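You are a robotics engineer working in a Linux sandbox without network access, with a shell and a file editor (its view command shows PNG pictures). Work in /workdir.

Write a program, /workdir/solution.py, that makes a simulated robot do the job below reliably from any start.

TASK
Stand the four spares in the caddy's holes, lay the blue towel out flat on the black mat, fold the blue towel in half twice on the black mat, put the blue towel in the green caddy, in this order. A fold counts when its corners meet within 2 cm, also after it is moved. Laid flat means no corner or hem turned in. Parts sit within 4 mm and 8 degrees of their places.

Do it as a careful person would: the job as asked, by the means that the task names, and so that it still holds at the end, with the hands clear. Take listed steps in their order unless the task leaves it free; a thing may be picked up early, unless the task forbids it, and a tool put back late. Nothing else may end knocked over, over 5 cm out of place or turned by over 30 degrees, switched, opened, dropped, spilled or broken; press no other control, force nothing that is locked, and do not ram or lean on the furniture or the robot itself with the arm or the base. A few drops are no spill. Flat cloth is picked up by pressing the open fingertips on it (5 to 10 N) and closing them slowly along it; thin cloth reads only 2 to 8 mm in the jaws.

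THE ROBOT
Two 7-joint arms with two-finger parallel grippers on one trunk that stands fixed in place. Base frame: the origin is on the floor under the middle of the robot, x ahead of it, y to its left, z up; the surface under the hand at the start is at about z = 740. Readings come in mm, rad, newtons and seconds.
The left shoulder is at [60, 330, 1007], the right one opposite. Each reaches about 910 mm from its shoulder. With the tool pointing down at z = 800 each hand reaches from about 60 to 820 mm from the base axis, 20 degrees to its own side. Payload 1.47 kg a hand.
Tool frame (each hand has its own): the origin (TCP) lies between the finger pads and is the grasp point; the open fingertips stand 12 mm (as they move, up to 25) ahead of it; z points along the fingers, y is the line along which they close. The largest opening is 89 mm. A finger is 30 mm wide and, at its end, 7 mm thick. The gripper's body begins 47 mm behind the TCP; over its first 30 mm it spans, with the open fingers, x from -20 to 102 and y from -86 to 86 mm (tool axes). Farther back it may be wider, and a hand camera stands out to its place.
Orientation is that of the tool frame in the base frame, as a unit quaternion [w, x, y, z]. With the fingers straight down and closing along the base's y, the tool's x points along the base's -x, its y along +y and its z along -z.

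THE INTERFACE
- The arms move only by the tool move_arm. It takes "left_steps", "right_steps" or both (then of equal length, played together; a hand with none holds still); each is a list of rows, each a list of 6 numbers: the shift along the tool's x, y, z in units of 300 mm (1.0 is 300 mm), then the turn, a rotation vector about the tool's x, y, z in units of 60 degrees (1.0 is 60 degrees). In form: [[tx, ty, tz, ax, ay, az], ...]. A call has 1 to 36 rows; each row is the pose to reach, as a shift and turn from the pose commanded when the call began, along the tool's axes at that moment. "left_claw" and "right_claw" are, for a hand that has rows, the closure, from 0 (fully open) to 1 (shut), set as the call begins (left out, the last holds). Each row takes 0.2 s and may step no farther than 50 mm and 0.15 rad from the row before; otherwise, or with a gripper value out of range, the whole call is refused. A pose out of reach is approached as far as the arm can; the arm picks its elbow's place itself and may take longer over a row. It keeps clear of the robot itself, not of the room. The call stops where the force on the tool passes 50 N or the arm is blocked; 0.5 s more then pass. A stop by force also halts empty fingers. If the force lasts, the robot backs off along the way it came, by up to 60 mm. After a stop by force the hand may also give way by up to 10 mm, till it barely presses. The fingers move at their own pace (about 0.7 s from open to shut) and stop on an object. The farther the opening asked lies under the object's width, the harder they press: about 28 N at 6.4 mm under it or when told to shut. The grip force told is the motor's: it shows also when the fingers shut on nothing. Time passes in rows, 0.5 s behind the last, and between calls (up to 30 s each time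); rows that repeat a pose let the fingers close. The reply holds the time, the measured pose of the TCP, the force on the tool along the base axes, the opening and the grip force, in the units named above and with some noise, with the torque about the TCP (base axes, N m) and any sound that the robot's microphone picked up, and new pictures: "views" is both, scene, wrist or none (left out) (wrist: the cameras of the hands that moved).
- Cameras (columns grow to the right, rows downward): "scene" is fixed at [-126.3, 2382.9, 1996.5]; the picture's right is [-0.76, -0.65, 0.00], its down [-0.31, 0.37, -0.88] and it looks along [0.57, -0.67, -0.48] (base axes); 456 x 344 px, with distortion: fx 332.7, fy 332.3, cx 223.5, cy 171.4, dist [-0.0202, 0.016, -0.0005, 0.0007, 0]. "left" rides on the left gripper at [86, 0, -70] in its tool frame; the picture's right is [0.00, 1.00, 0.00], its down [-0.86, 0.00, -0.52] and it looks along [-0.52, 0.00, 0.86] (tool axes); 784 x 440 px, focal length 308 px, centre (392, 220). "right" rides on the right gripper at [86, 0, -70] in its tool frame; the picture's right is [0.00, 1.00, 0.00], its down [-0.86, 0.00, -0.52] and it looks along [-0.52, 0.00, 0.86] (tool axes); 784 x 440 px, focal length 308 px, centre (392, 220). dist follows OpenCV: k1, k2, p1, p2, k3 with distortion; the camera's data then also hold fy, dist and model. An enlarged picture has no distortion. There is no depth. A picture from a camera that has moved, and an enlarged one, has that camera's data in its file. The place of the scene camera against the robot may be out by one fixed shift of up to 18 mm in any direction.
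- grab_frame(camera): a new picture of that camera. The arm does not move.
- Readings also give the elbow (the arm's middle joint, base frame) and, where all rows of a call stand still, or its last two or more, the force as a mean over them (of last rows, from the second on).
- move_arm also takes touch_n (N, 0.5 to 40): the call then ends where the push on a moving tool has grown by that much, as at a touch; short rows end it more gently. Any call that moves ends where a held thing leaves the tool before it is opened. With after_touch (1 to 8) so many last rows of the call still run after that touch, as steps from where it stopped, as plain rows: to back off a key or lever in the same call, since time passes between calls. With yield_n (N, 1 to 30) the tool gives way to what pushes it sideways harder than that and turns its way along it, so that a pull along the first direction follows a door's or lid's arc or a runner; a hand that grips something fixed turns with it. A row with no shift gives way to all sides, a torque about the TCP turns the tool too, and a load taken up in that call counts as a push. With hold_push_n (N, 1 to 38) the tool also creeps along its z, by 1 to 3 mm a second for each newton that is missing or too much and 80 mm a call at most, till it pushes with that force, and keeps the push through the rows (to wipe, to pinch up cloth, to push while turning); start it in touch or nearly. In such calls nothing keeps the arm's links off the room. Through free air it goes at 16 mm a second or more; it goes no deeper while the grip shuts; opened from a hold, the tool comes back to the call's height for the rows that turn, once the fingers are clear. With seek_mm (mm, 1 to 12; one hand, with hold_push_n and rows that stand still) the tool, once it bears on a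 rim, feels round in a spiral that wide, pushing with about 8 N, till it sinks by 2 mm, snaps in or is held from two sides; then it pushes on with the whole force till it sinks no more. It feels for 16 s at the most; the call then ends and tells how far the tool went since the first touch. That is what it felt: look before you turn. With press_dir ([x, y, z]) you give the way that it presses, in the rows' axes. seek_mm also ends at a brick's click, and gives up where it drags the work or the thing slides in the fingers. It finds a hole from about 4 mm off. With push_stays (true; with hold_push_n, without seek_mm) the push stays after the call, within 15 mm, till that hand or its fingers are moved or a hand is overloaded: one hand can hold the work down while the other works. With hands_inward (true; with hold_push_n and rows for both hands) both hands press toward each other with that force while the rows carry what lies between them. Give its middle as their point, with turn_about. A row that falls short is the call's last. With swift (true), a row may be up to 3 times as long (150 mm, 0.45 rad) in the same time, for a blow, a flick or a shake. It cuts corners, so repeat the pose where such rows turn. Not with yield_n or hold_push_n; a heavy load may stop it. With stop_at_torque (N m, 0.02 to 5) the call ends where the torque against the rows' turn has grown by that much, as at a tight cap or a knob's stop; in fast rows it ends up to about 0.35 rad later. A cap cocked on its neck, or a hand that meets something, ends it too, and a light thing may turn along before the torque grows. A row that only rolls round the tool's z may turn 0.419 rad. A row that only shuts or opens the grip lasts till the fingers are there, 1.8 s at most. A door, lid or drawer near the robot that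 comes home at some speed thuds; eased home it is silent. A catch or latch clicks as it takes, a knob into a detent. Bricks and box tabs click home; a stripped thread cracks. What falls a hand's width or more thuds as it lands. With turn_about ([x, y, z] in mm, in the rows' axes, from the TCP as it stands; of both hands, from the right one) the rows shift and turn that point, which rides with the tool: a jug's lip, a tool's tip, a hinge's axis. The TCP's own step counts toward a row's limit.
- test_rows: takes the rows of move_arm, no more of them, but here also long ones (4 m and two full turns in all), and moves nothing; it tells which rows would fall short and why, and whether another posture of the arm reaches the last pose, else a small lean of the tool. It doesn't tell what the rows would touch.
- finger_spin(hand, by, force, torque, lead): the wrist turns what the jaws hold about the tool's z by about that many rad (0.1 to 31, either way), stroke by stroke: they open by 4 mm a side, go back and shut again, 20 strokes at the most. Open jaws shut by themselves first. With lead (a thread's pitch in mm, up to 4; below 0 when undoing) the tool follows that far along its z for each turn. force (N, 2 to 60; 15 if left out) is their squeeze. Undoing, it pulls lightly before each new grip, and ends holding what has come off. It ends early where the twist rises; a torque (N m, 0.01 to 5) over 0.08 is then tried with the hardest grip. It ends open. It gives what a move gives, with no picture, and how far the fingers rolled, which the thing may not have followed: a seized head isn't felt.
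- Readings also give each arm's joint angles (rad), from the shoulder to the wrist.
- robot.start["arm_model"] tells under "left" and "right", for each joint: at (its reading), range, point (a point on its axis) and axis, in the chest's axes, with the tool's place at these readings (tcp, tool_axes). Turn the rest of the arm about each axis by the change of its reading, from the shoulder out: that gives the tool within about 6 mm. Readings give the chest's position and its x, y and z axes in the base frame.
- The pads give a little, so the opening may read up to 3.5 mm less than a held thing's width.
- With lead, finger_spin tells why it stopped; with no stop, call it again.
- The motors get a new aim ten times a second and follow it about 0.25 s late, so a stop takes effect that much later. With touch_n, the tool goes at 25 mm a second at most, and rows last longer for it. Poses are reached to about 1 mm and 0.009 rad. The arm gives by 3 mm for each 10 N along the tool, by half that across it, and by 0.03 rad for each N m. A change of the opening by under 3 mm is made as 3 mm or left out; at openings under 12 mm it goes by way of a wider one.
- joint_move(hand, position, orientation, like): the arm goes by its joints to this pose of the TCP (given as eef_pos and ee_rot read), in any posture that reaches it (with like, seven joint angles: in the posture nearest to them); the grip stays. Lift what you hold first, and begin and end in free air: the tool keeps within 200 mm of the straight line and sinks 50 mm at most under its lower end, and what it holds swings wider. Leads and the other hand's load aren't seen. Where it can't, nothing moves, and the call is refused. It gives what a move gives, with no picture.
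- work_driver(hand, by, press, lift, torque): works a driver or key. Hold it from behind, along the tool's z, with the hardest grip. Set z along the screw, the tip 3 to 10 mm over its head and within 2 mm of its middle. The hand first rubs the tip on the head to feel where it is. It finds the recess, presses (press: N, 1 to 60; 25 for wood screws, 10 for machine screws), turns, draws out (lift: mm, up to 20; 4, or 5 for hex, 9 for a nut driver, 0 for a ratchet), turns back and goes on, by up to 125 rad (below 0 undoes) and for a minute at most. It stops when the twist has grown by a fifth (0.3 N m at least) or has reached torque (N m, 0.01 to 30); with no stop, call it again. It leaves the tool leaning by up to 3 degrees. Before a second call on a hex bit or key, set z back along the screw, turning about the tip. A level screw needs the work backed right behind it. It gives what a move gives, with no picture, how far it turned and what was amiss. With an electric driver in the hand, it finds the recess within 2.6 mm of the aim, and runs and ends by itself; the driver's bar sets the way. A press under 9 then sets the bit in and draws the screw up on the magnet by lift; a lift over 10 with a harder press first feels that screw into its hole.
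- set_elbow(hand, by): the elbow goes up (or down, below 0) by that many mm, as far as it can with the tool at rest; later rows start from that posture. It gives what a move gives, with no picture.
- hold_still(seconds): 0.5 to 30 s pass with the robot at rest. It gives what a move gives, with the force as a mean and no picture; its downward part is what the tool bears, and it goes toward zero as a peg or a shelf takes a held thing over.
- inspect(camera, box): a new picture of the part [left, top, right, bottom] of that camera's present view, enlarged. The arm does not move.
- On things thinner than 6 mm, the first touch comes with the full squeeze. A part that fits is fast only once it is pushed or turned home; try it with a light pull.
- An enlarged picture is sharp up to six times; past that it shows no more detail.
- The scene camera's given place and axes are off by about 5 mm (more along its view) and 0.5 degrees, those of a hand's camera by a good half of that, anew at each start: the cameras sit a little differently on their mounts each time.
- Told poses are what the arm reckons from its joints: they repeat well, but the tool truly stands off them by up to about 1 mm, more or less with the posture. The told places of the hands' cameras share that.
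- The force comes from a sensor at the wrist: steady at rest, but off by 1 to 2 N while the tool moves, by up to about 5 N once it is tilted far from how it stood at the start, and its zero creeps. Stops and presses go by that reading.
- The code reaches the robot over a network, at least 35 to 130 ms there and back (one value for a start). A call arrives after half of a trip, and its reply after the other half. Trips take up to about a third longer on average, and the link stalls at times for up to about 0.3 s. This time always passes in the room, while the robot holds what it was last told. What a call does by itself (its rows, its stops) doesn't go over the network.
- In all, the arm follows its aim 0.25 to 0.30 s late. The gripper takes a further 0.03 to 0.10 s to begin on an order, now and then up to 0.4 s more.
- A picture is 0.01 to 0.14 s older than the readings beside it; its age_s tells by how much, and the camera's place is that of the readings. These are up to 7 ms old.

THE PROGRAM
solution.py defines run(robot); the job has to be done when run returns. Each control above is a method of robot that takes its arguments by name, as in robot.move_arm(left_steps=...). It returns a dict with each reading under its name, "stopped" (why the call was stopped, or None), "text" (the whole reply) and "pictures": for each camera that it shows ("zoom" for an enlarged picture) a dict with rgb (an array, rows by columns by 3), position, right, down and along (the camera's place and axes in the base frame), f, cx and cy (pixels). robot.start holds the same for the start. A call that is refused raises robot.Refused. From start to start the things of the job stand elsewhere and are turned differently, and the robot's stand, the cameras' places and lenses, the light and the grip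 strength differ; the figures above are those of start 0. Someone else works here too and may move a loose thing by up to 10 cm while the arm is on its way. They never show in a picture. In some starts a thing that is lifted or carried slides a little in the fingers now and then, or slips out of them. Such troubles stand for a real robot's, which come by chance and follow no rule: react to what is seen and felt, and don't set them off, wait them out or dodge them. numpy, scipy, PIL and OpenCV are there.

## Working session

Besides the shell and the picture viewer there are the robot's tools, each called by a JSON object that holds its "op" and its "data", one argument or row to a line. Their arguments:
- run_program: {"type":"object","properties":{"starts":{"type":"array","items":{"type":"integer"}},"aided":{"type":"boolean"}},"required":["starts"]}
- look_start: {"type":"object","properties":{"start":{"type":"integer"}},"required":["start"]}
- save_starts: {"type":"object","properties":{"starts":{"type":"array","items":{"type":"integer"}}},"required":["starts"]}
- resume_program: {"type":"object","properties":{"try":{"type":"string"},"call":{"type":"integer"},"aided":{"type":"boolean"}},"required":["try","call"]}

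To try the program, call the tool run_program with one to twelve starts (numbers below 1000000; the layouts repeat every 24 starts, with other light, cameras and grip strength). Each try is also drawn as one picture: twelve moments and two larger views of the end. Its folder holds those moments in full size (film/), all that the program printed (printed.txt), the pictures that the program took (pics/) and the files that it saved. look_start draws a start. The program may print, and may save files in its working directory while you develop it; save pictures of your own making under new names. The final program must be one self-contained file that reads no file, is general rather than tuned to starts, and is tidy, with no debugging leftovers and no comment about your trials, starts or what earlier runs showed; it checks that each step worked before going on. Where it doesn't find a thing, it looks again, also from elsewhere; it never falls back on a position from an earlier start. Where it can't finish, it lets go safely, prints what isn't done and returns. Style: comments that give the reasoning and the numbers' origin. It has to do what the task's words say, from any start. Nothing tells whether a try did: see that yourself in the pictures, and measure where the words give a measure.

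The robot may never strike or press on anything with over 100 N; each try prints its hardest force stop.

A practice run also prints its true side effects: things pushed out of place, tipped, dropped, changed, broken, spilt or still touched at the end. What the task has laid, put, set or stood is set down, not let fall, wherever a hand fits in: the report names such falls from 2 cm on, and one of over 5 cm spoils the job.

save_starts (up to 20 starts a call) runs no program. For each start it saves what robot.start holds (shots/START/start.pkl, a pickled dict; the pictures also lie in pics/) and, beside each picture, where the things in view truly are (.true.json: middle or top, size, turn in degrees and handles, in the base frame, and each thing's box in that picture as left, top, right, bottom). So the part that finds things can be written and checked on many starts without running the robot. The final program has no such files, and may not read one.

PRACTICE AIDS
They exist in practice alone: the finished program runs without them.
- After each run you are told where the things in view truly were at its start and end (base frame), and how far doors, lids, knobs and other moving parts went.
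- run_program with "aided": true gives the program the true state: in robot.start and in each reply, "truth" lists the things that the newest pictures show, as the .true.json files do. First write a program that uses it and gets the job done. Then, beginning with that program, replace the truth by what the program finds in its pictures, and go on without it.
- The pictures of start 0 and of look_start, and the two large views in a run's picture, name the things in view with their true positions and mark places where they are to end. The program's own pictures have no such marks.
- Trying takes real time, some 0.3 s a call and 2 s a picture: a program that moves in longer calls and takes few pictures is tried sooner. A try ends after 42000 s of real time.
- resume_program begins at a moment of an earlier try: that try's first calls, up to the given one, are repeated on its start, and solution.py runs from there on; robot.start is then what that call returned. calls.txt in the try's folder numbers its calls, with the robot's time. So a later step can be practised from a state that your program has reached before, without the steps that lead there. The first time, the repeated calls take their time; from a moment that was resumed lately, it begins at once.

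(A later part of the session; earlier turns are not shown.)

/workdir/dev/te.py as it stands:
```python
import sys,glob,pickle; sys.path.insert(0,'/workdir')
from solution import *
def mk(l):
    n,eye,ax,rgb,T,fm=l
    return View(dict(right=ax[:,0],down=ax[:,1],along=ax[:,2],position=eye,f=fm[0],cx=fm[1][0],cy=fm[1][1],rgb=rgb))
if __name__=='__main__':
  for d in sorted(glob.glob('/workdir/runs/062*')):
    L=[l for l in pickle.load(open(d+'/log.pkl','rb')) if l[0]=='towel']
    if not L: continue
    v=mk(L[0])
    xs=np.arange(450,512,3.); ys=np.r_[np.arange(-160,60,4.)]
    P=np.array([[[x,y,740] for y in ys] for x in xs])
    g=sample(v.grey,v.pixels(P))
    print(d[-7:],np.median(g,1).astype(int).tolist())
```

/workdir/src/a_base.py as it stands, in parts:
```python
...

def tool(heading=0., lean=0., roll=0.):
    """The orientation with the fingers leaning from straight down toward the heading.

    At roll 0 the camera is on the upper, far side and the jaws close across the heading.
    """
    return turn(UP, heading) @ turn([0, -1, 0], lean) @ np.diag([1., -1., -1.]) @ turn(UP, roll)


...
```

```bash
cd /workdir/dev; cat tc.py; cat cz.py; grep -n "area\|draw on\|lay flat\|span\|SETBACK\|pinch " ../runs/071_start3/notes.txt | cut -c1-150 | sed -n 1,60p
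```

```text
import sys,glob,cv2,pickle,numpy as np,re
# tc.py RUNGLOB name-regex cols size [slice]: kept pictures, one row per run, cropped round the blue
ds=sorted((d for g in sys.argv[1].split(',') for d in glob.glob(f'/workdir/runs/{g}*')),key=lambda d:(d.split('_')[0],int(d.split('start')[-1]))); cols=int(sys.argv[3]); W=int(sys.argv[4]); H=W*3//4; ims=[]
for d in ds:
    try: names=[l[0] for l in pickle.load(open(d+'/log.pkl','rb'))]
    except Exception: continue
    ps=[(d+'/top%03d.png'%(i+1),n,i+1) for i,n in enumerate(names) if re.search(sys.argv[2],n)]
    if len(sys.argv)>5: ps=eval('ps[%s]'%sys.argv[5])
    for p,n,i in ps:
        im=cv2.imread(p)
        if im.shape[:2]==(440,784) and n in('towel','flat','folded'): im=im[0:300,190:590]
        k=min(W/im.shape[1],H/im.shape[0]); im=cv2.resize(im,None,fx=k,fy=k,interpolation=cv2.INTER_AREA)
        o=np.zeros((H,W,3),np.uint8); o[:min(H,im.shape[0]),:min(W,im.shape[1])]=im[:H,:W]
        cv2.putText(o,'%s/%d %s'%(d.split('start')[-1],i,n),(5,H-6),0,0.5,(0,255,255)); ims.append(o)
    while len(ims)%cols and len(ps)>1: ims.append(np.zeros((H,W,3),np.uint8))
while len(ims)%cols: ims.append(ims[0]*0)
cv2.imwrite('/tmp/a.png',np.vstack([np.hstack(ims[i:i+cols]) for i in range(0,len(ims),cols)])); print(len(ims))
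import sys,glob,pickle,re; sys.path.insert(0,'/workdir')
from te import *
# cz.py RUN regex cols size half : crops round the towel's true middle, enlarged
ims=[]; W=int(sys.argv[4]); half=float(sys.argv[5])
for d in sorted((d for g in sys.argv[1].split(',') for d in glob.glob(f'/workdir/runs/{g}*')),key=lambda d:(d.split('_')[0],int(d.split('start')[-1]))):
    try: L=pickle.load(open(d+'/log.pkl','rb'))
    except Exception: continue
    L=[(i,l) for i,l in enumerate(L) if re.search(sys.argv[2],l[0])]
    if len(sys.argv)>6: L=eval('L[%s]'%sys.argv[6])
    for i,l in L:
        v=mk(l); m=v.mask('towel'); f=patches(m)
        if not f: continue
        c=(f[0].min(0)+f[0].max(0))/2; h=max(half,(f[0].max(0)-f[0].min(0)).max()/2+6); k=W/2/h
        M=np.array([[k,0,W/2-k*c[0]],[0,k,W/2-k*c[1]]]); im=cv2.warpAffine(np.clip(l[3][:,:,::-1]*(200/np.percentile(l[3][m],99)),0,255).astype(np.uint8),M,(W,W),flags=cv2.INTER_CUBIC)
        t=l[4].get('blue towel')
        if t:
            for j,p in enumerate(t['own_corners']):
                q=tuple(map(int,M@np.r_[v.pixels(p)-.5,1])); cv2.circle(im,q,2,(0,0,255),-1)
        cv2.putText(im,'%s/%d %s'%(d.split('start')[-1],i+1,l[0]),(5,W-6),0,0.5,(0,255,255)); ims.append(im)
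cols=int(sys.argv[3])
while len(ims)%cols: ims.append(ims[0]*0)
cv2.imwrite('/tmp/a.png',np.vstack([np.hstack(ims[i:i+cols]) for i in range(0,len(ims),cols)])); print(len(ims))
3:30 #21 SETBACK a move was stopped (stopped in row 3 (right hand): the held thing left the tool; the commanded pose is now the measured one)
4:59 #41 first touch tube spanner [ 1.6 -0.5 -2. ] 21.2
6:71 #46 seated tube spanner (array([ -0.4,   1.6, -29. ]), False, 0.0)
7:85 #55 SETBACK a move was stopped (stopped in row 3 (right hand): the held thing left the tool; the commanded pose is now the measured one)
19:184 #122 area 23.8 23.0 [(55, 31), (190, 0), (114, 1), (104, 11), (101, 11)] real 179.3
21:201 #128 pinch [3.9]
24:222 #138 area 31.7 31.0 [(95, 2), (89, 10), (110, 7)] real 298.1
26:240 #144 pinch [3.2, 3.2]
28:247 #147 span 303.0 [3.2, 3.2]
29:252 #150 span 303.8 [3.2, 3.2]
30:252 #150 draw on
32:271 #158 area 42.0 41.0 [(47, 1), (74, 10), (56, 4)] real 522.5
34:289 #165 pinch [2.8, 3.2]
36:294 #168 span 270.6 [2.8, 3.2]
37:299 #171 span 272.1 [2.8, 3.2]
38:299 #171 draw on
40:317 #179 area 67.7 65.0 [(2, 0), (91, 3), (92, 1), (71, 6)] real 718.8
42:333 #184 pinch [2.3, 3.9]
44:338 #187 span 299.9 [2.3, 3.9]
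45:344 #190 span 300.2 [2.3, 3.9]
46:344 #190 draw on
48:360 #198 area 82.0 78.0 [(90, 0), (92, 1), (98, 1), (83, 0)] real 883.3
50:376 #204 pinch [2.3, 6.0]
52:382 #207 span 313.5 [2.3, 5.5]
53:387 #210 span 319.3 [2.3, 5.3]
54:387 #210 lay flat
57:422 #227 area 95.8 92.0 [(90, 3), (88, 4), (98, 2), (84, 18)] real 1079.8
59:439 #233 pinch [2.3, 3.2]
61:446 #236 span 304.2 [2.3, 3.2]
62:451 #239 span 304.0 [2.3, 3.2]
63:451 #239 draw on
65:467 #247 area 92.6 89.0 [(80, 4), (92, 2), (92, 2), (80, 15)] real 1233.4
67:483 #253 pinch [2.3, 3.2]
69:489 #256 span 296.8 [2.3, 3.2]
70:494 #259 span 302.2 [2.3, 3.2]
71:494 #259 draw on
73:510 #267 area 82.7 80.0 [(92, 0), (87, 4), (88, 11), (81, 2)] real 1378.1
75:525 #272 pinch [2.3, 3.7]
77:530 #275 span 293.5 [2.3, 3.2]
78:537 #278 span 293.6 [2.3, 3.2]
79:537 #278 draw on
81:556 #286 area 81.5 78.0 [(84, 0), (89, 4), (90, 5), (100, 1)] real 1534.9
83:571 #291 pinch [2.3, 8.1]
85:577 #294 span 297.7 [2.3, 3.9]
86:582 #297 span 299.3 [2.3, 3.9]
87:582 #297 draw on
89:598 #305 area 84.6 81.0 [(95, 0), (90, 2), (90, 9), (80, 0)] real 1670.0
91:614 #311 pinch [2.3, 3.9]
93:620 #314 span 296.0 [2.3, 3.7]
94:625 #317 span 295.6 [2.3, 3.7]
95:625 #317 draw on
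97:641 #325 area 83.8 80.0 [(85, 0), (90, 2), (91, 4), (86, 13)] real 1815.2
99:660 #333 pinch [2.8, 4.4]
101:665 #336 span 298.0 [2.8, 3.9]
102:670 #339 span 298.5 [2.8, 3.9]
103:670 #339 draw on
105:686 #347 area 84.9 81.0 [(91, 0), (87, 4), (92, 8), (60, 7)] real 1971.1
107:702 #353 pinch [2.3, 9.2]
109:708 #356 span 289.9 [2.3, 3.9]
110:713 #359 span 289.5 [2.3, 3.9]
```

```bash
cd /workdir/dev; python3 cz.py 071_start3 towel 6 300 100 "0:30"; cp /tmp/a.png /tmp/a3.png; python3 cz.py 071_start4 towel 7 260 100 "0:49"; cp /tmp/a.png /tmp/a4.png
```

```text
30
49
```

View /tmp/a3.png

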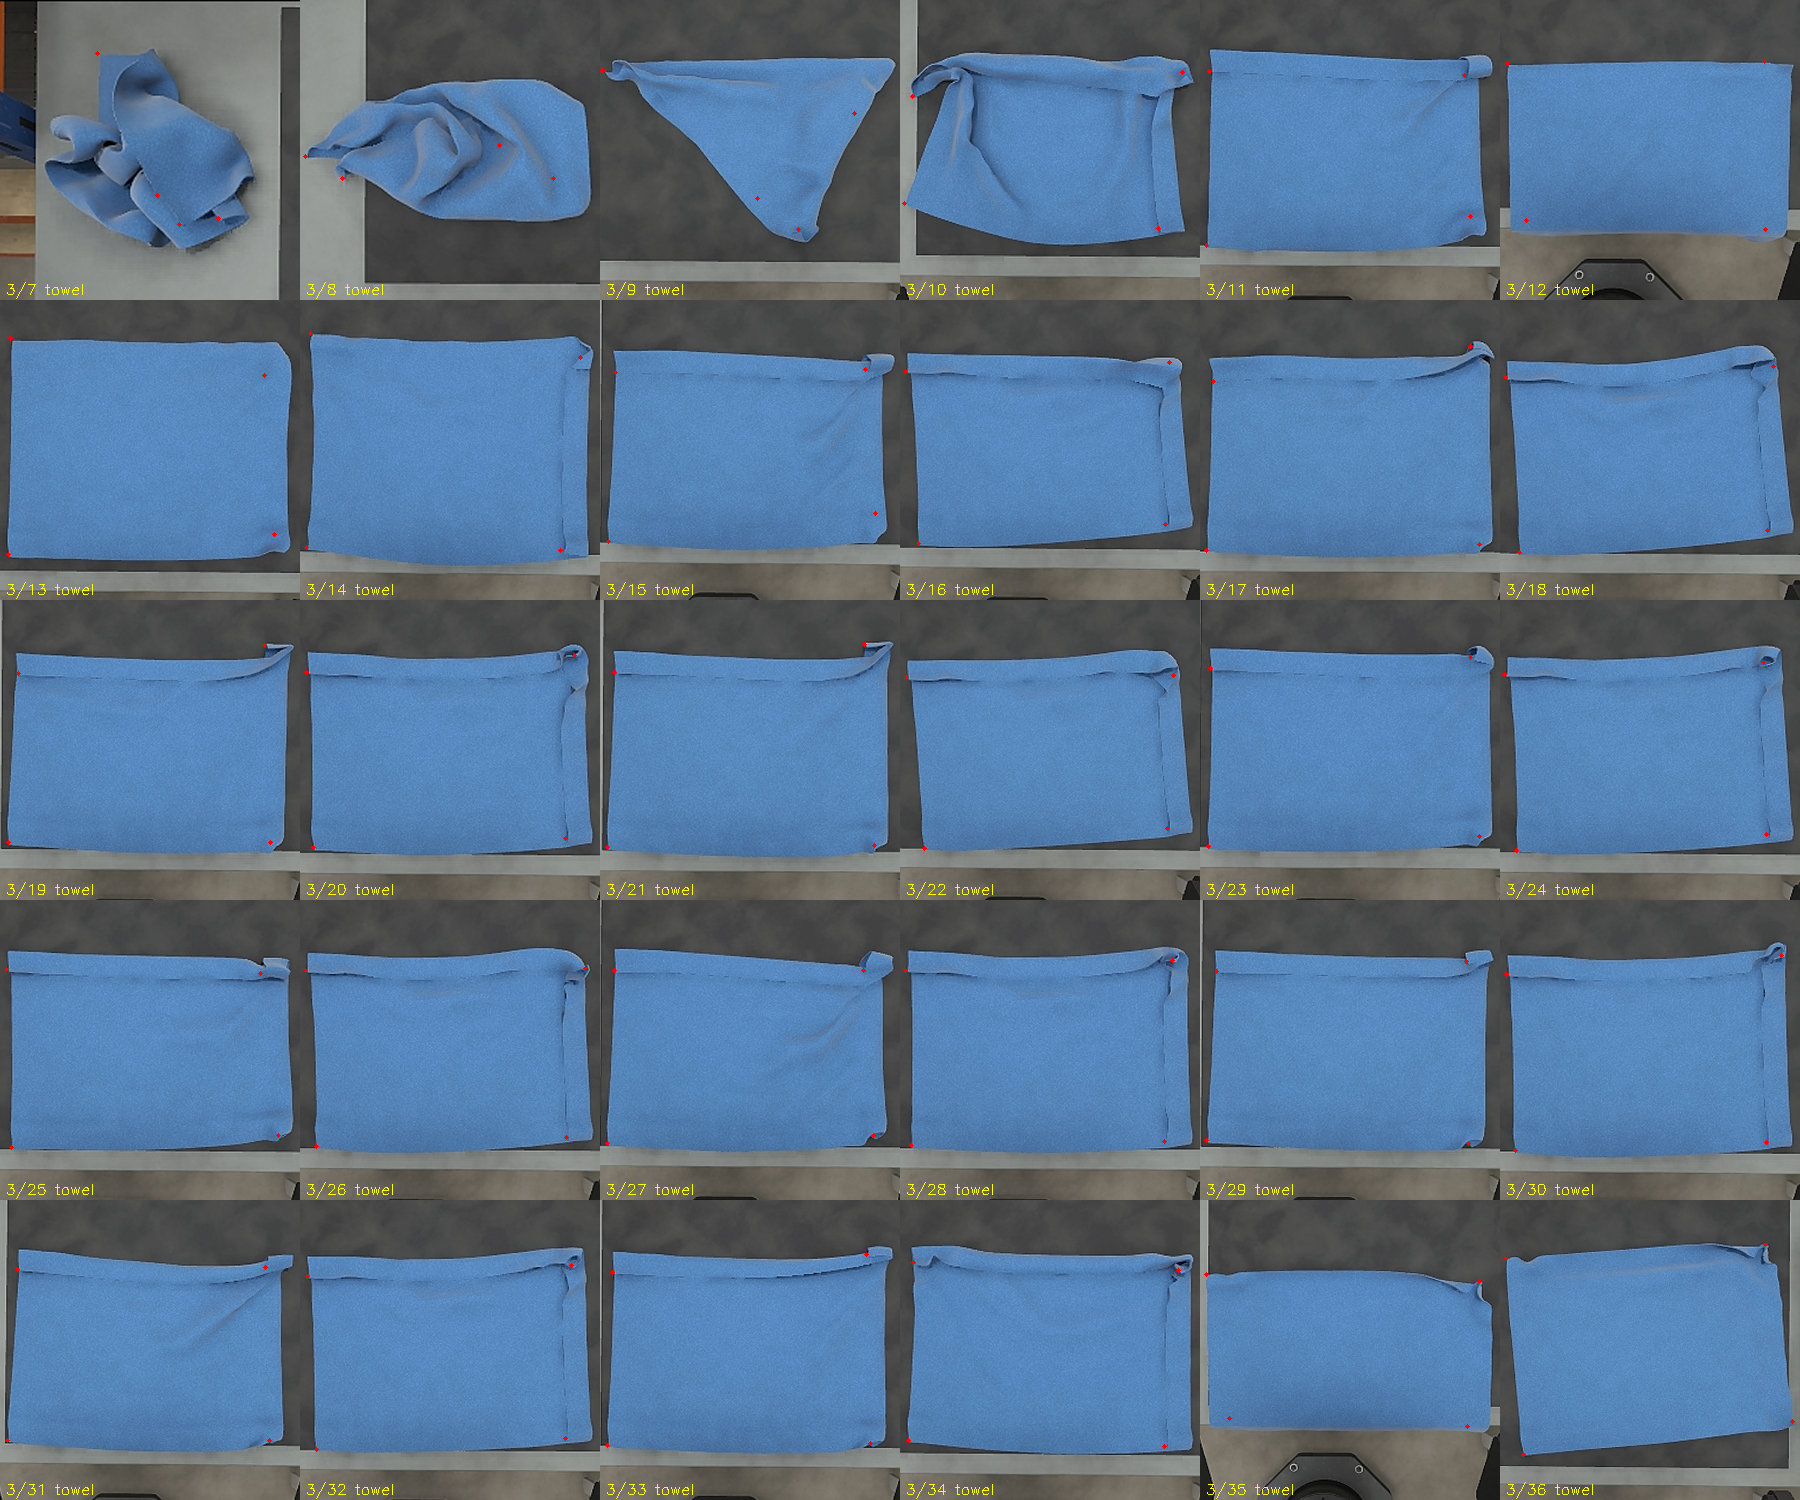

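View /tmp/a4.png

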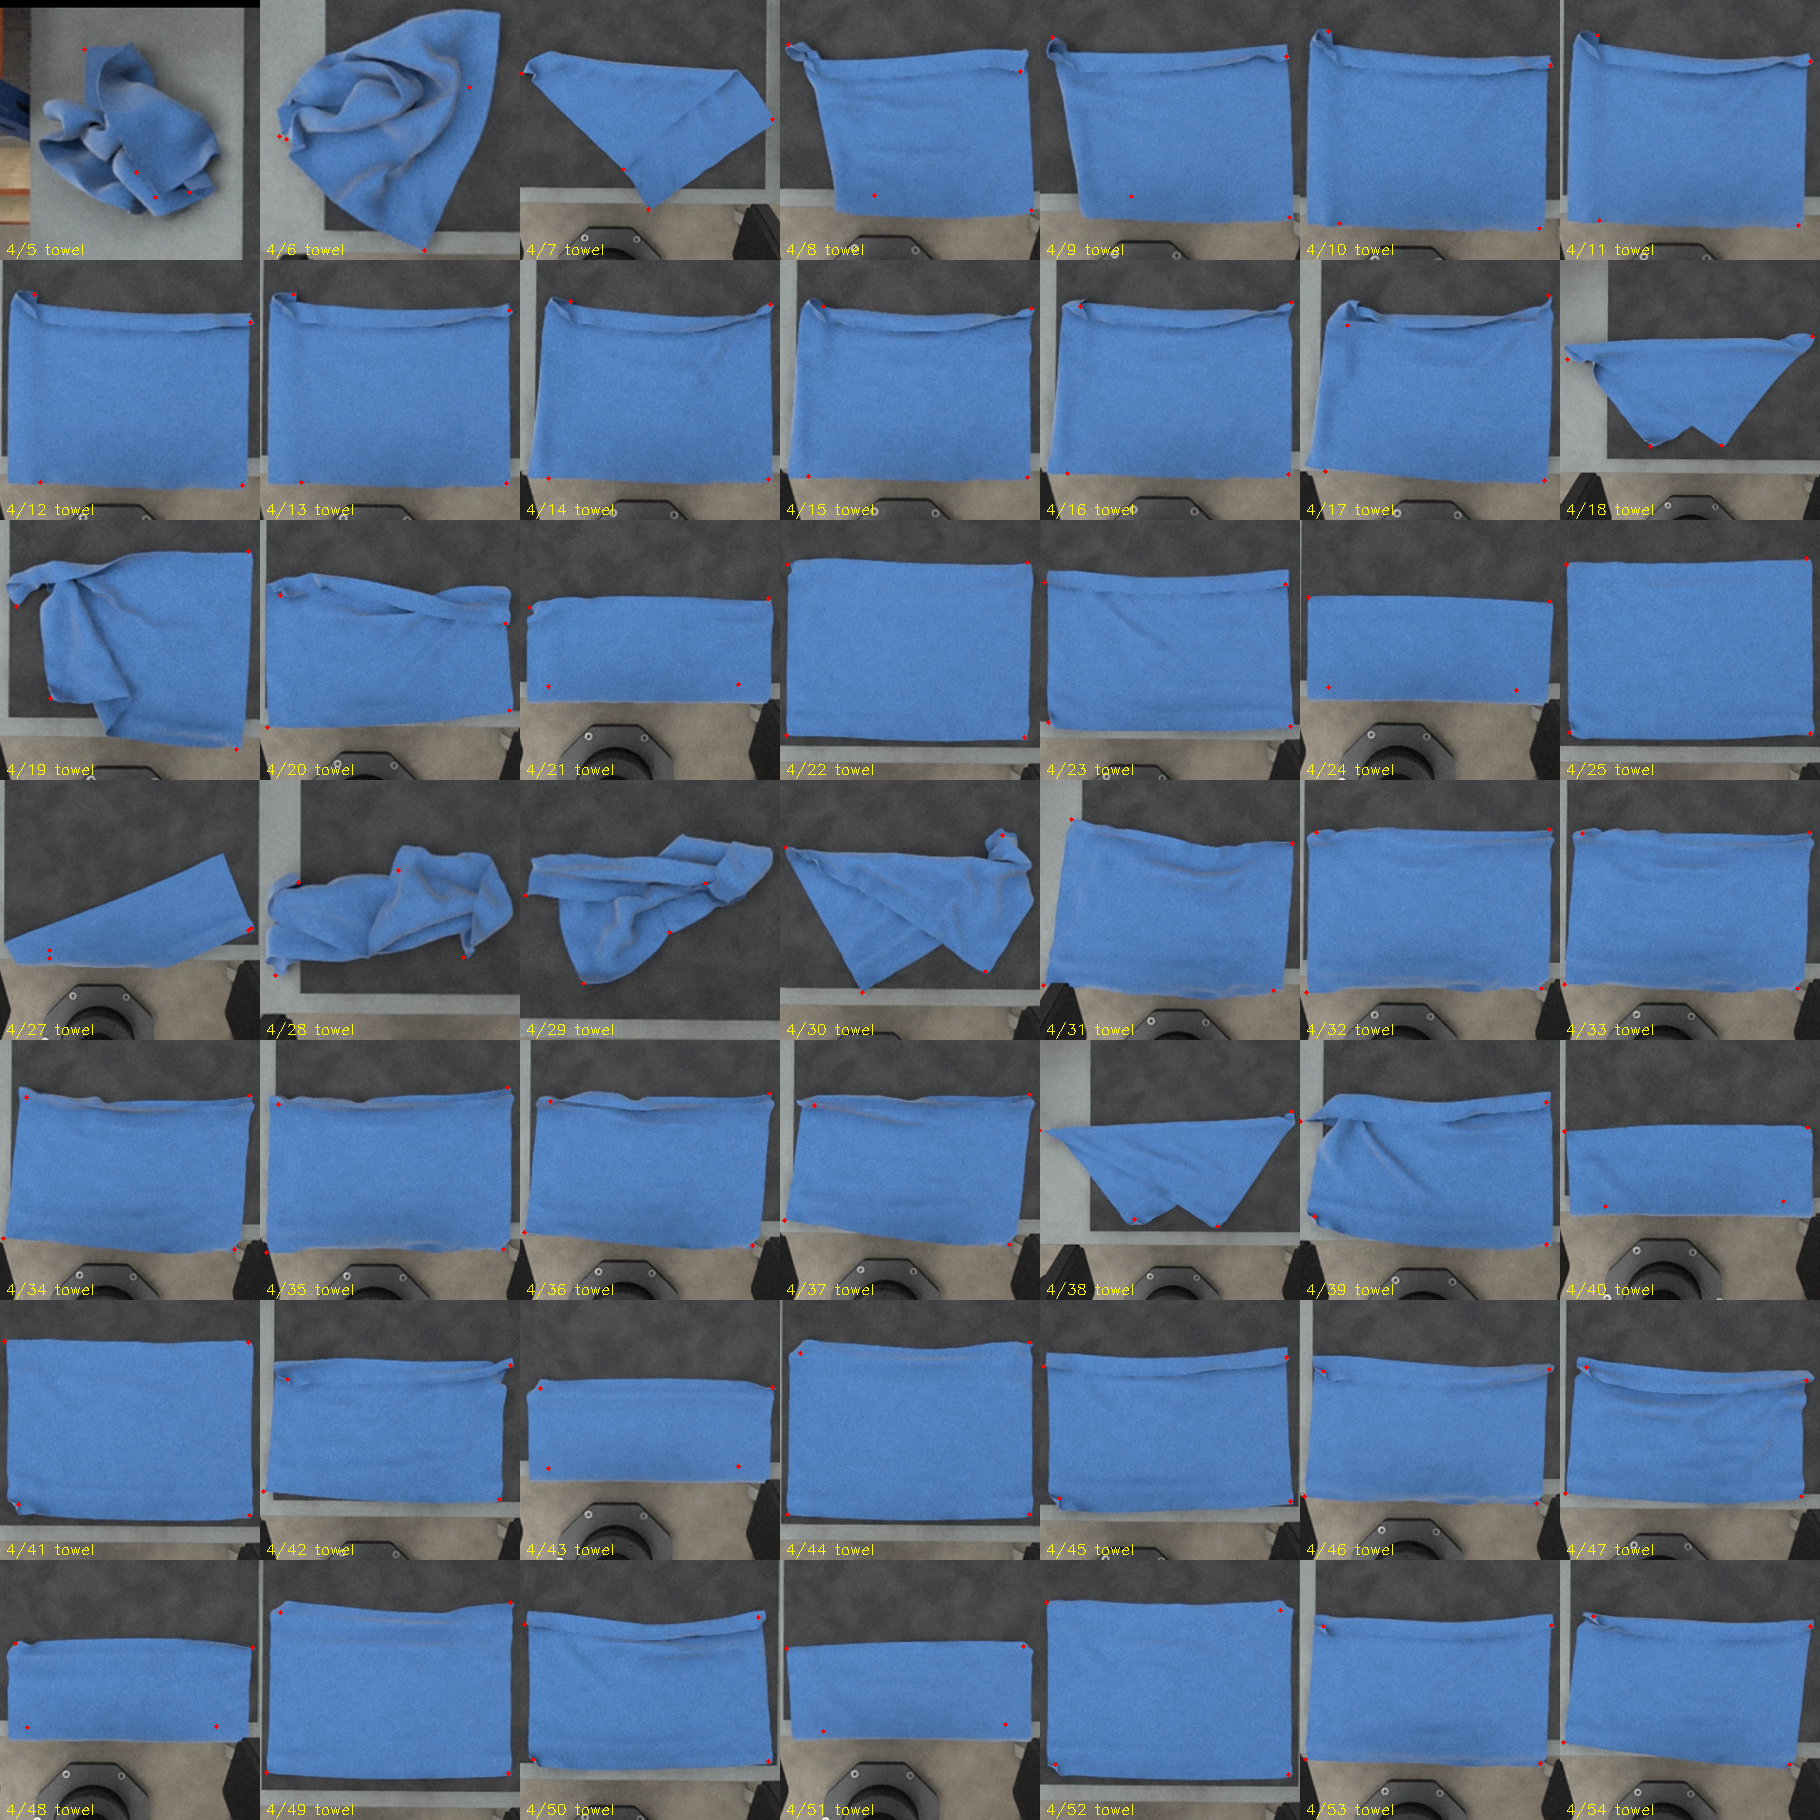

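```bash
cd /workdir/dev; python3 cz.py 071_start5 towel 8 220 100 "0:40"; cp /tmp/a.png /tmp/a5.png; python3 cz.py 071_start20 towel 8 220 100 "0:32"; cp /tmp/a.png /tmp/a20.png;  python3 cz.py 071_start17 towel 9 200 100 "0:27"; cp /tmp/a.png /tmp/a17.png
```

```text
40
32
27
```

View /tmp/a5.png

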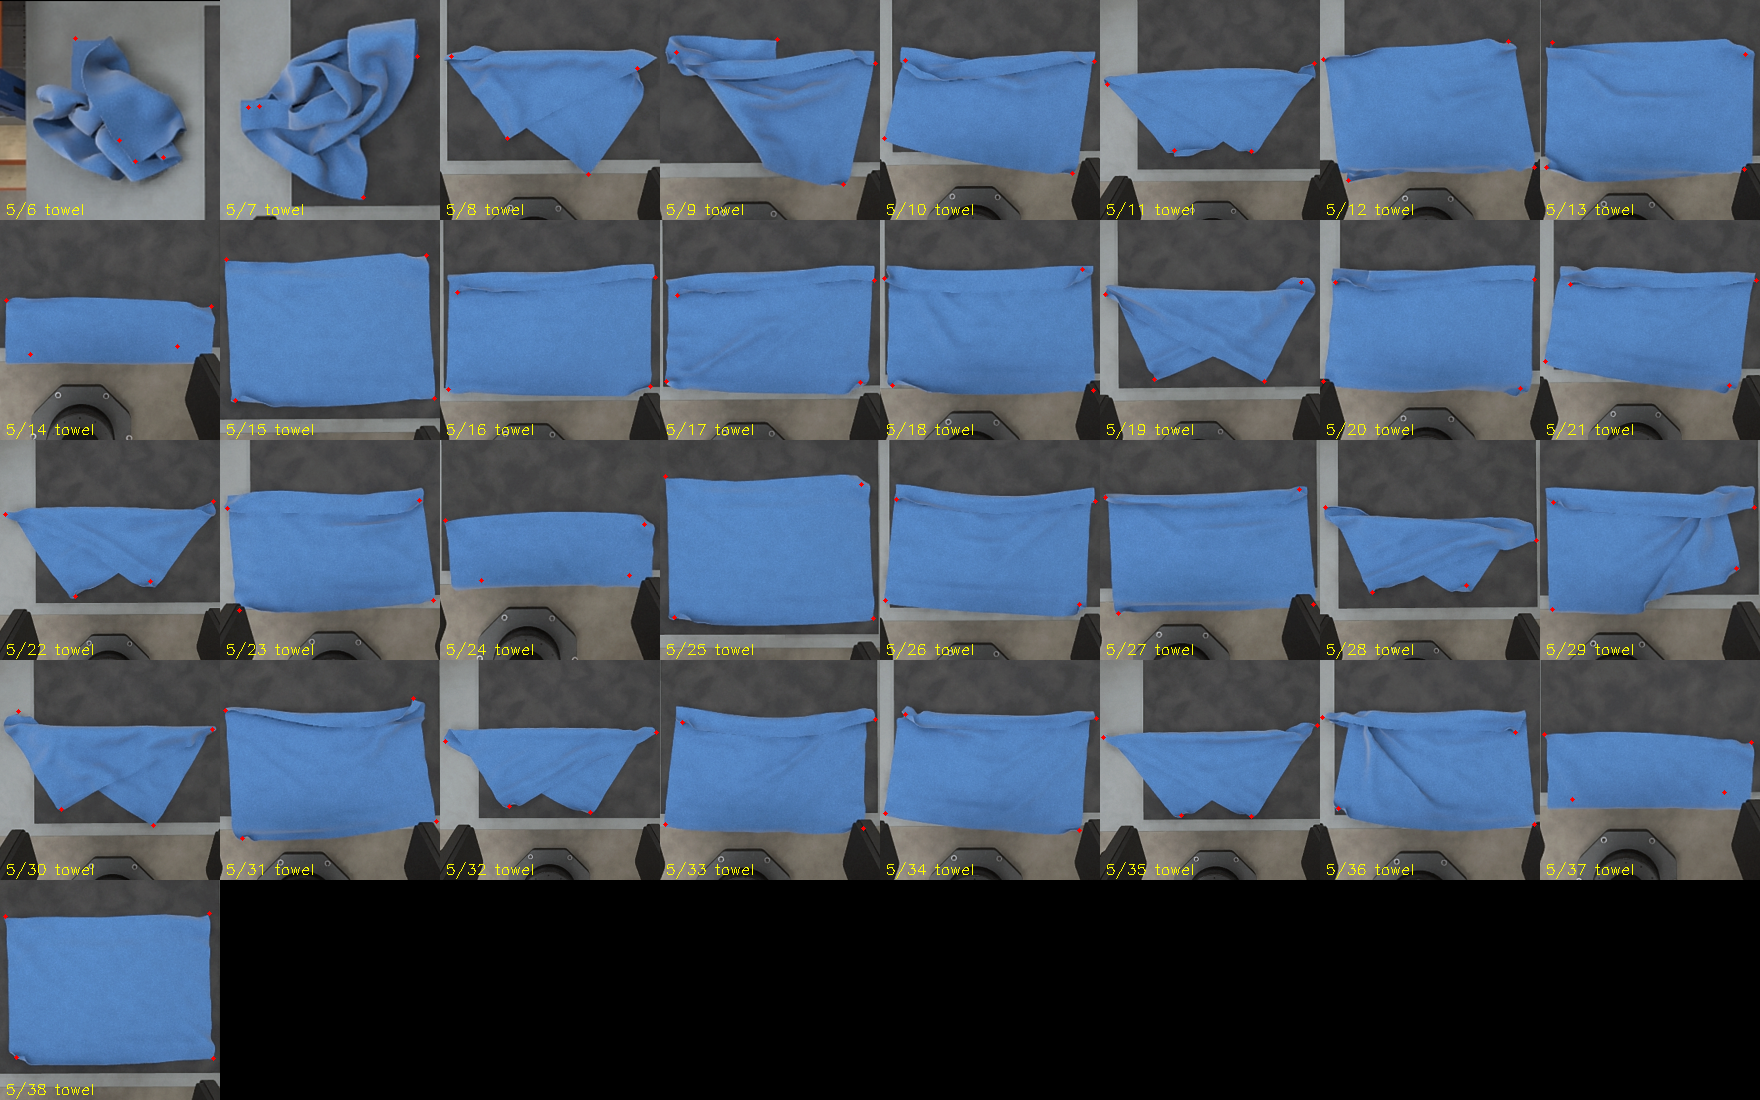

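View /tmp/a20.png

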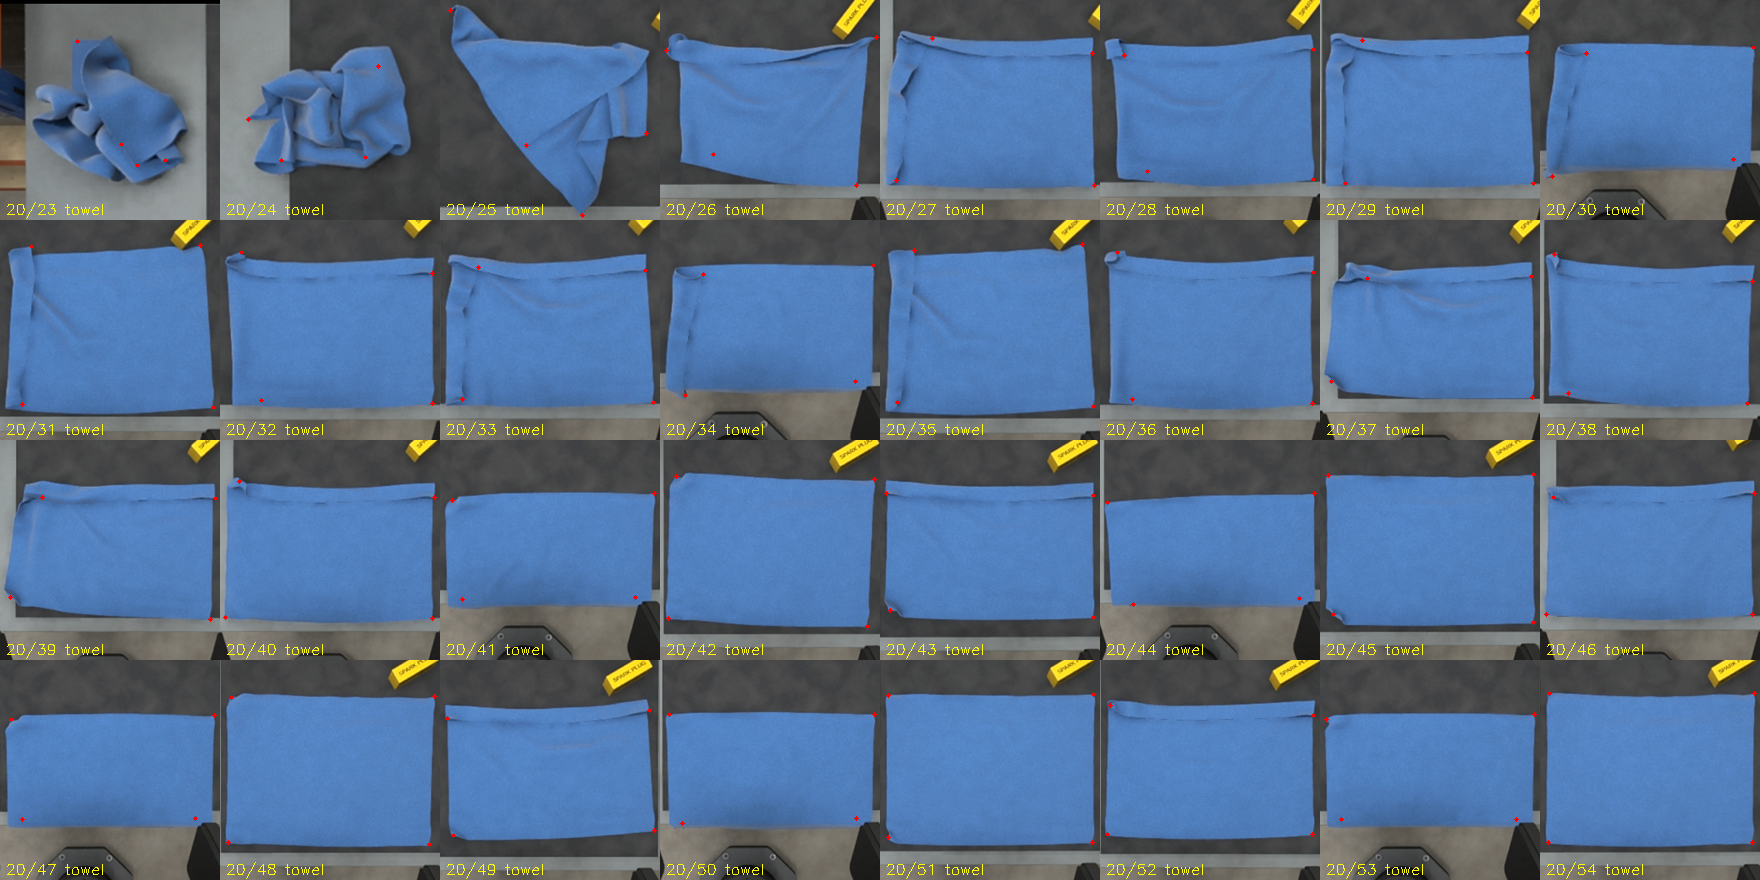

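View /tmp/a17.png

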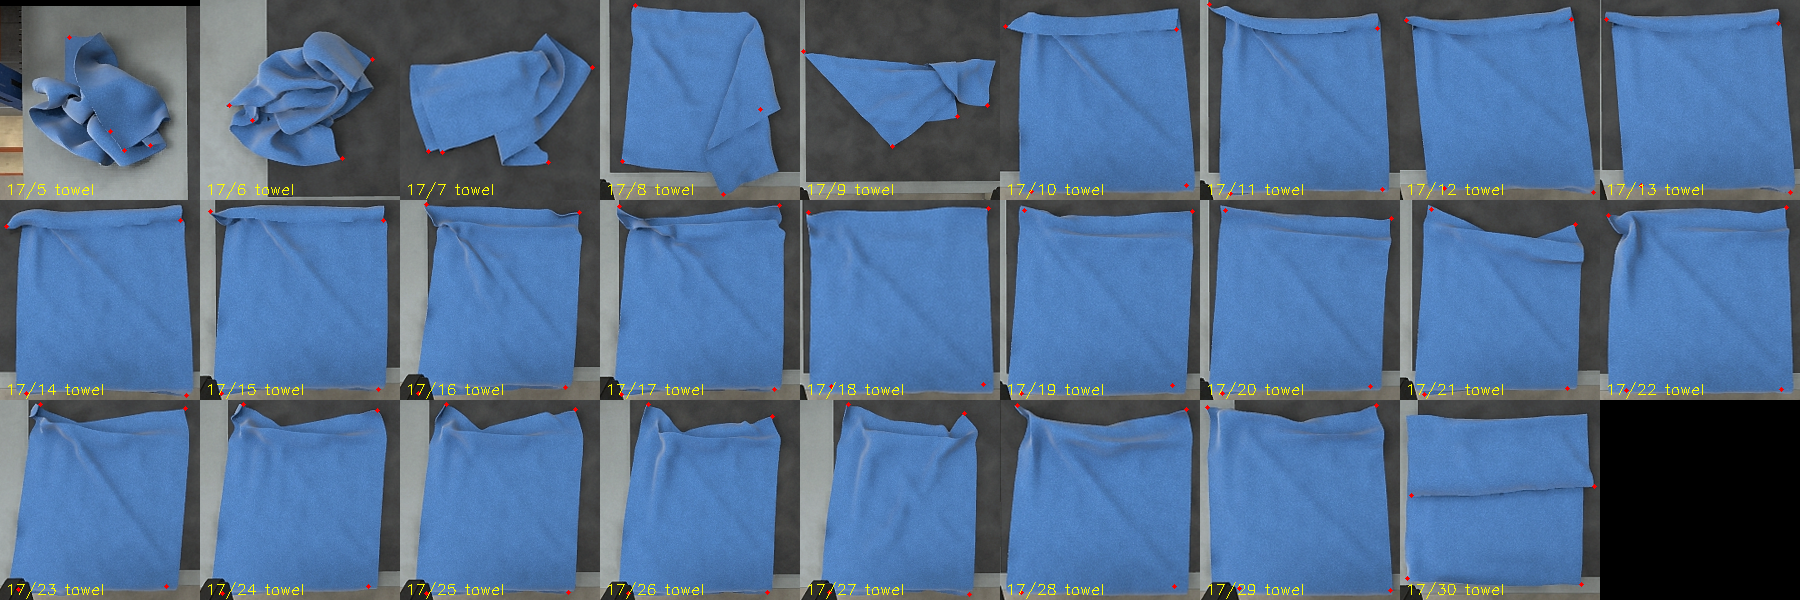

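```bash
cd /workdir/runs; for s in 21 20 23 0 1 2 4 6; do echo "== $s"; grep -h "GAP\| box \|held \|turned" 071_start$s/notes.txt | sed -e 's/Box(centre=array(//; s/heading=//; s/length=//; s/width=//; s/\(\.[0-9]\)[0-9]*/\1/g' | cut -c1-130; done; cd ../dev; python3 cz.py 071_ "close|^in" 6 300 60
```

```text
== 21
591 #313 box [567.3, -82.6, 743. ]), 21.5, 135.1, 362.5) 91.7
591 #313 GAP fold1 10.3 10.3 [[-61, 164, -10], [-64, 163, -9], [58, -166, 9], [67, -161, 9]]
606 #320 held 13 2.9
613 #321 turned 2.9 [269.8, -338.0, 1217.0] [-0.5, -0.3, 1.0]
623 #327 box [ 600.2, -169.9,  743. ]), 21.4, 137.3, 185.4) 90.8
623 #327 GAP fold2 16.3 15.8 [[-4, -1, 4], [-6, -1, 1], [1, -1, -2], [9, 3, -2]]
666 #354 box [ 630.8, -406.4,  743. ]), 93.5, 130.8, 177.8)
666 #354 GAP in 20.6 20.6 [[-11, -6, 3], [6, 3, 3], [2, -1, -1], [3, 3, -4]]
== 20
80 #57 SETBACK a move was stopped (stopped in row 3 (right hand): the held thing left the tool; the commanded pose is now the meas
1492 #803 box [560.3, -84.4, 743. ]), 20.4, 142.9, 365.2) 88.5
1492 #803 GAP fold1 28.2 28.0 [[-58, 159, -10], [-51, 171, -16], [41, -165, 11], [69, -166, 14]]
1507 #810 held 13 2.6
1513 #811 turned 2.3 [265.0, -335.0, 1223.1] [0.0, -0.5, -0.1]
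1523 #817 box [ 590.9, -170.9,  743. ]), 21.4, 139.9, 185.4) 91.5
1523 #817 GAP fold2 27.2 27.0 [[-7, 4, -1], [2, -1, 4], [-10, 0, -3], [16, -1, 0]]
1570 #848 box [ 626. , -400.3,  743. ]), 89.9, 136.0, 173.4)
1570 #848 GAP in 25.7 25.6 [[-6, -7, 0], [-5, 0, 6], [6, -6, -5], [6, 14, -2]]
== 23
420 #236 box [565.1, -85.4, 743. ]), 21.0, 134.9, 362.6) 91.1
420 #236 GAP fold1 8.6 5.0 [[-61, 168, -15], [-58, 164, -8], [61, -167, 12], [57, -164, 10]]
436 #243 held 13 2.9
442 #244 turned 2.9 [265.1, -324.0, 1221.9] [-0.6, 0.0, 2.2]
452 #250 box [ 595.7, -173.3,  743. ]), 17.7, 145.6, 185.9) 89.1
452 #250 GAP fold2 21.1 21.1 [[-8, -3, 4], [-10, 1, -1], [10, -1, 0], [9, 3, -1]]
494 #278 box [ 617.9, -403.3,  743. ]), 88.9, 137.0, 163.2)
494 #278 GAP in 22.8 22.8 [[-1, -9, 0], [-2, -7, 0], [-2, 3, 0], [5, 12, 0]]
== 0
92 #63 seek [  1.    1.6 -28.3]  it sank and bears again, or is held from two sides; the commanded pos
454 #242 box [566. , -87.2, 743. ]), 21.4, 135.4, 362.4) 91.5
454 #242 GAP fold1 13.0 8.2 [[-65, 165, -7], [-57, 163, -17], [65, -165, 11], [57, -163, 14]]
470 #249 held 13 2.9
476 #250 turned 2.3 [269.0, -329.0, 1218.9] [0.8, -0.5, -0.3]
486 #256 box [ 601.1, -174.7,  743. ]), 17.9, 147.5, 183.4) 90.0
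486 #256 GAP fold2 25.2 25.0 [[-10, -5, -2], [-8, 0, 7], [13, 2, -5], [6, 3, 0]]
794 #418 box [565.6, -89.9, 743. ]), 21.4, 136.0, 366.9) 90.9
794 #418 GAP fold1 13.4 8.9 [[66, -167, 8], [58, -163, 18], [-63, 166, -10], [-62, 164, -15]]
809 #425 held 13 2.9
815 #426 turned 2.9 [265.8, -337.1, 1221.0] [0.1, -0.6, -1.1]
826 #432 box [ 596.8, -176.5,  743. ]), 23.1, 135.7, 180.6) 93.7
826 #432 GAP fold2 14.8 13.9 [[5, 1, -4], [-2, 4, -1], [-6, -5, 0], [2, -1, 5]]
869 #460 box [ 626.3, -404.4,  743. ]), 91.4, 127.1, 174.8)
869 #460 GAP in 17.2 14.0 [[4, 0, -4], [3, 1, -1], [3, -3, 0], [-10, 1, 5]]
== 1
432 #233 box [568.2, -77.9, 743. ]), 19.9, 137.0, 364.9) 90.9
432 #233 GAP fold1 7.0 6.7 [[-60, 168, -2], [-58, 165, -3], [61, -170, 2], [58, -164, 4]]
455 #243 held 17 2.5
461 #244 turned 2.5 [268.1, -317.0, 1220.0] [0.5, -0.6, -1.0]
471 #250 box [ 597.8, -164.5,  743. ]), 19.3, 138.0, 179.5) 92.1
471 #250 GAP fold2 15.4 14.9 [[-7, 0, 0], [-1, 4, 5], [6, -4, -3], [2, 0, -1]]
515 #279 box [ 626.4, -405.8,  743. ]), 94.9, 135.2, 176.5)
515 #279 GAP in 18.5 17.8 [[2, -8, 0], [-9, -4, 3], [2, 5, -2], [4, 7, -1]]
== 2
420 #223 box [568.1, -82. , 743. ]), 20.7, 137.3, 365.0) 92.1
420 #223 GAP fold1 12.7 9.9 [[-57, 170, -10], [-64, 163, -2], [61, -168, 7], [60, -164, 5]]
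451 #236 held 9 2.8
457 #237 turned 2.8 [270.0, -330.8, 1218.1] [-0.1, 0.8, -0.3]
467 #243 box [ 597.7, -167.7,  743. ]), 22.0, 133.8, 183.7) 93.8
467 #243 GAP fold2 17.1 13.2 [[6, 0, 9], [-6, 1, -1], [0, -2, -2], [0, 1, -5]]
511 #270 box [ 631.2, -401.7,  743. ]), 90.6, 130.2, 177.5)
511 #270 GAP in 22.3 21.4 [[-12, -7, 4], [4, 5, 2], [2, -2, -2], [4, 4, -4]]
== 4
1006 #509 box [517.4, -87.6, 743. ]), 21.9, 133.3, 362.4) 77.3
1006 #509 GAP fold1 15.4 13.2 [[-20, 162, -45], [-33, 160, -37], [28, -162, 44], [25, -161, 38]]
1023 #516 held 13 0.0
1036 #523 held 17 0.0
1050 #530 held 9 0.0
2267 #1100 SETBACK a move was stopped (stopped in row 1 (left hand): the held thing left the tool; the commanded pose is now the m
== 6
104 #63 seek [  3.6   1.2 -33.6]  it sank and bears again, or is held from two sides; the commanded pos
131 #82 seek [  1.2   0.4 -28. ]  it sank and bears again, or is held from two sides; the commanded pos
646 #325 box [561.4, -84.9, 743. ]), 20.7, 134.2, 360.9) 91.2
646 #325 GAP fold1 7.8 6.0 [[54, -169, 14], [54, -163, 19], [-53, 167, -13], [-54, 164, -19]]
662 #332 held 13 9.7
675 #339 held 17 9.7
688 #346 held 9 9.7
907 #454 box [559.1, -88.4, 743. ]), 20.3, 141.3, 368.9) 82.4
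907 #454 GAP fold1 39.1 15.2 [[61, -164, 25], [61, -154, 5], [-54, 156, -33], [-68, 162, 2]]
923 #461 held 13 3.2
929 #462 turned 3.2 [265.2, -317.0, 1222.0] [0.0, 0.5, 0.7]
939 #468 box [ 588.5, -176.6,  743. ]), 21.9, 144.9, 181.5) 89.3
939 #468 GAP fold2 42.8 23.6 [[6, -2, -1], [7, 11, -17], [-6, -2, 20], [-6, -7, -2]]
981 #495 box [ 619.2, -405.8,  743. ]), 91.2, 140.6, 172.4)
981 #495 GAP in 34.7 25.0 [[2, 0, -7], [1, 11, -8], [-6, -12, 16], [3, 1, -1]]
30
```

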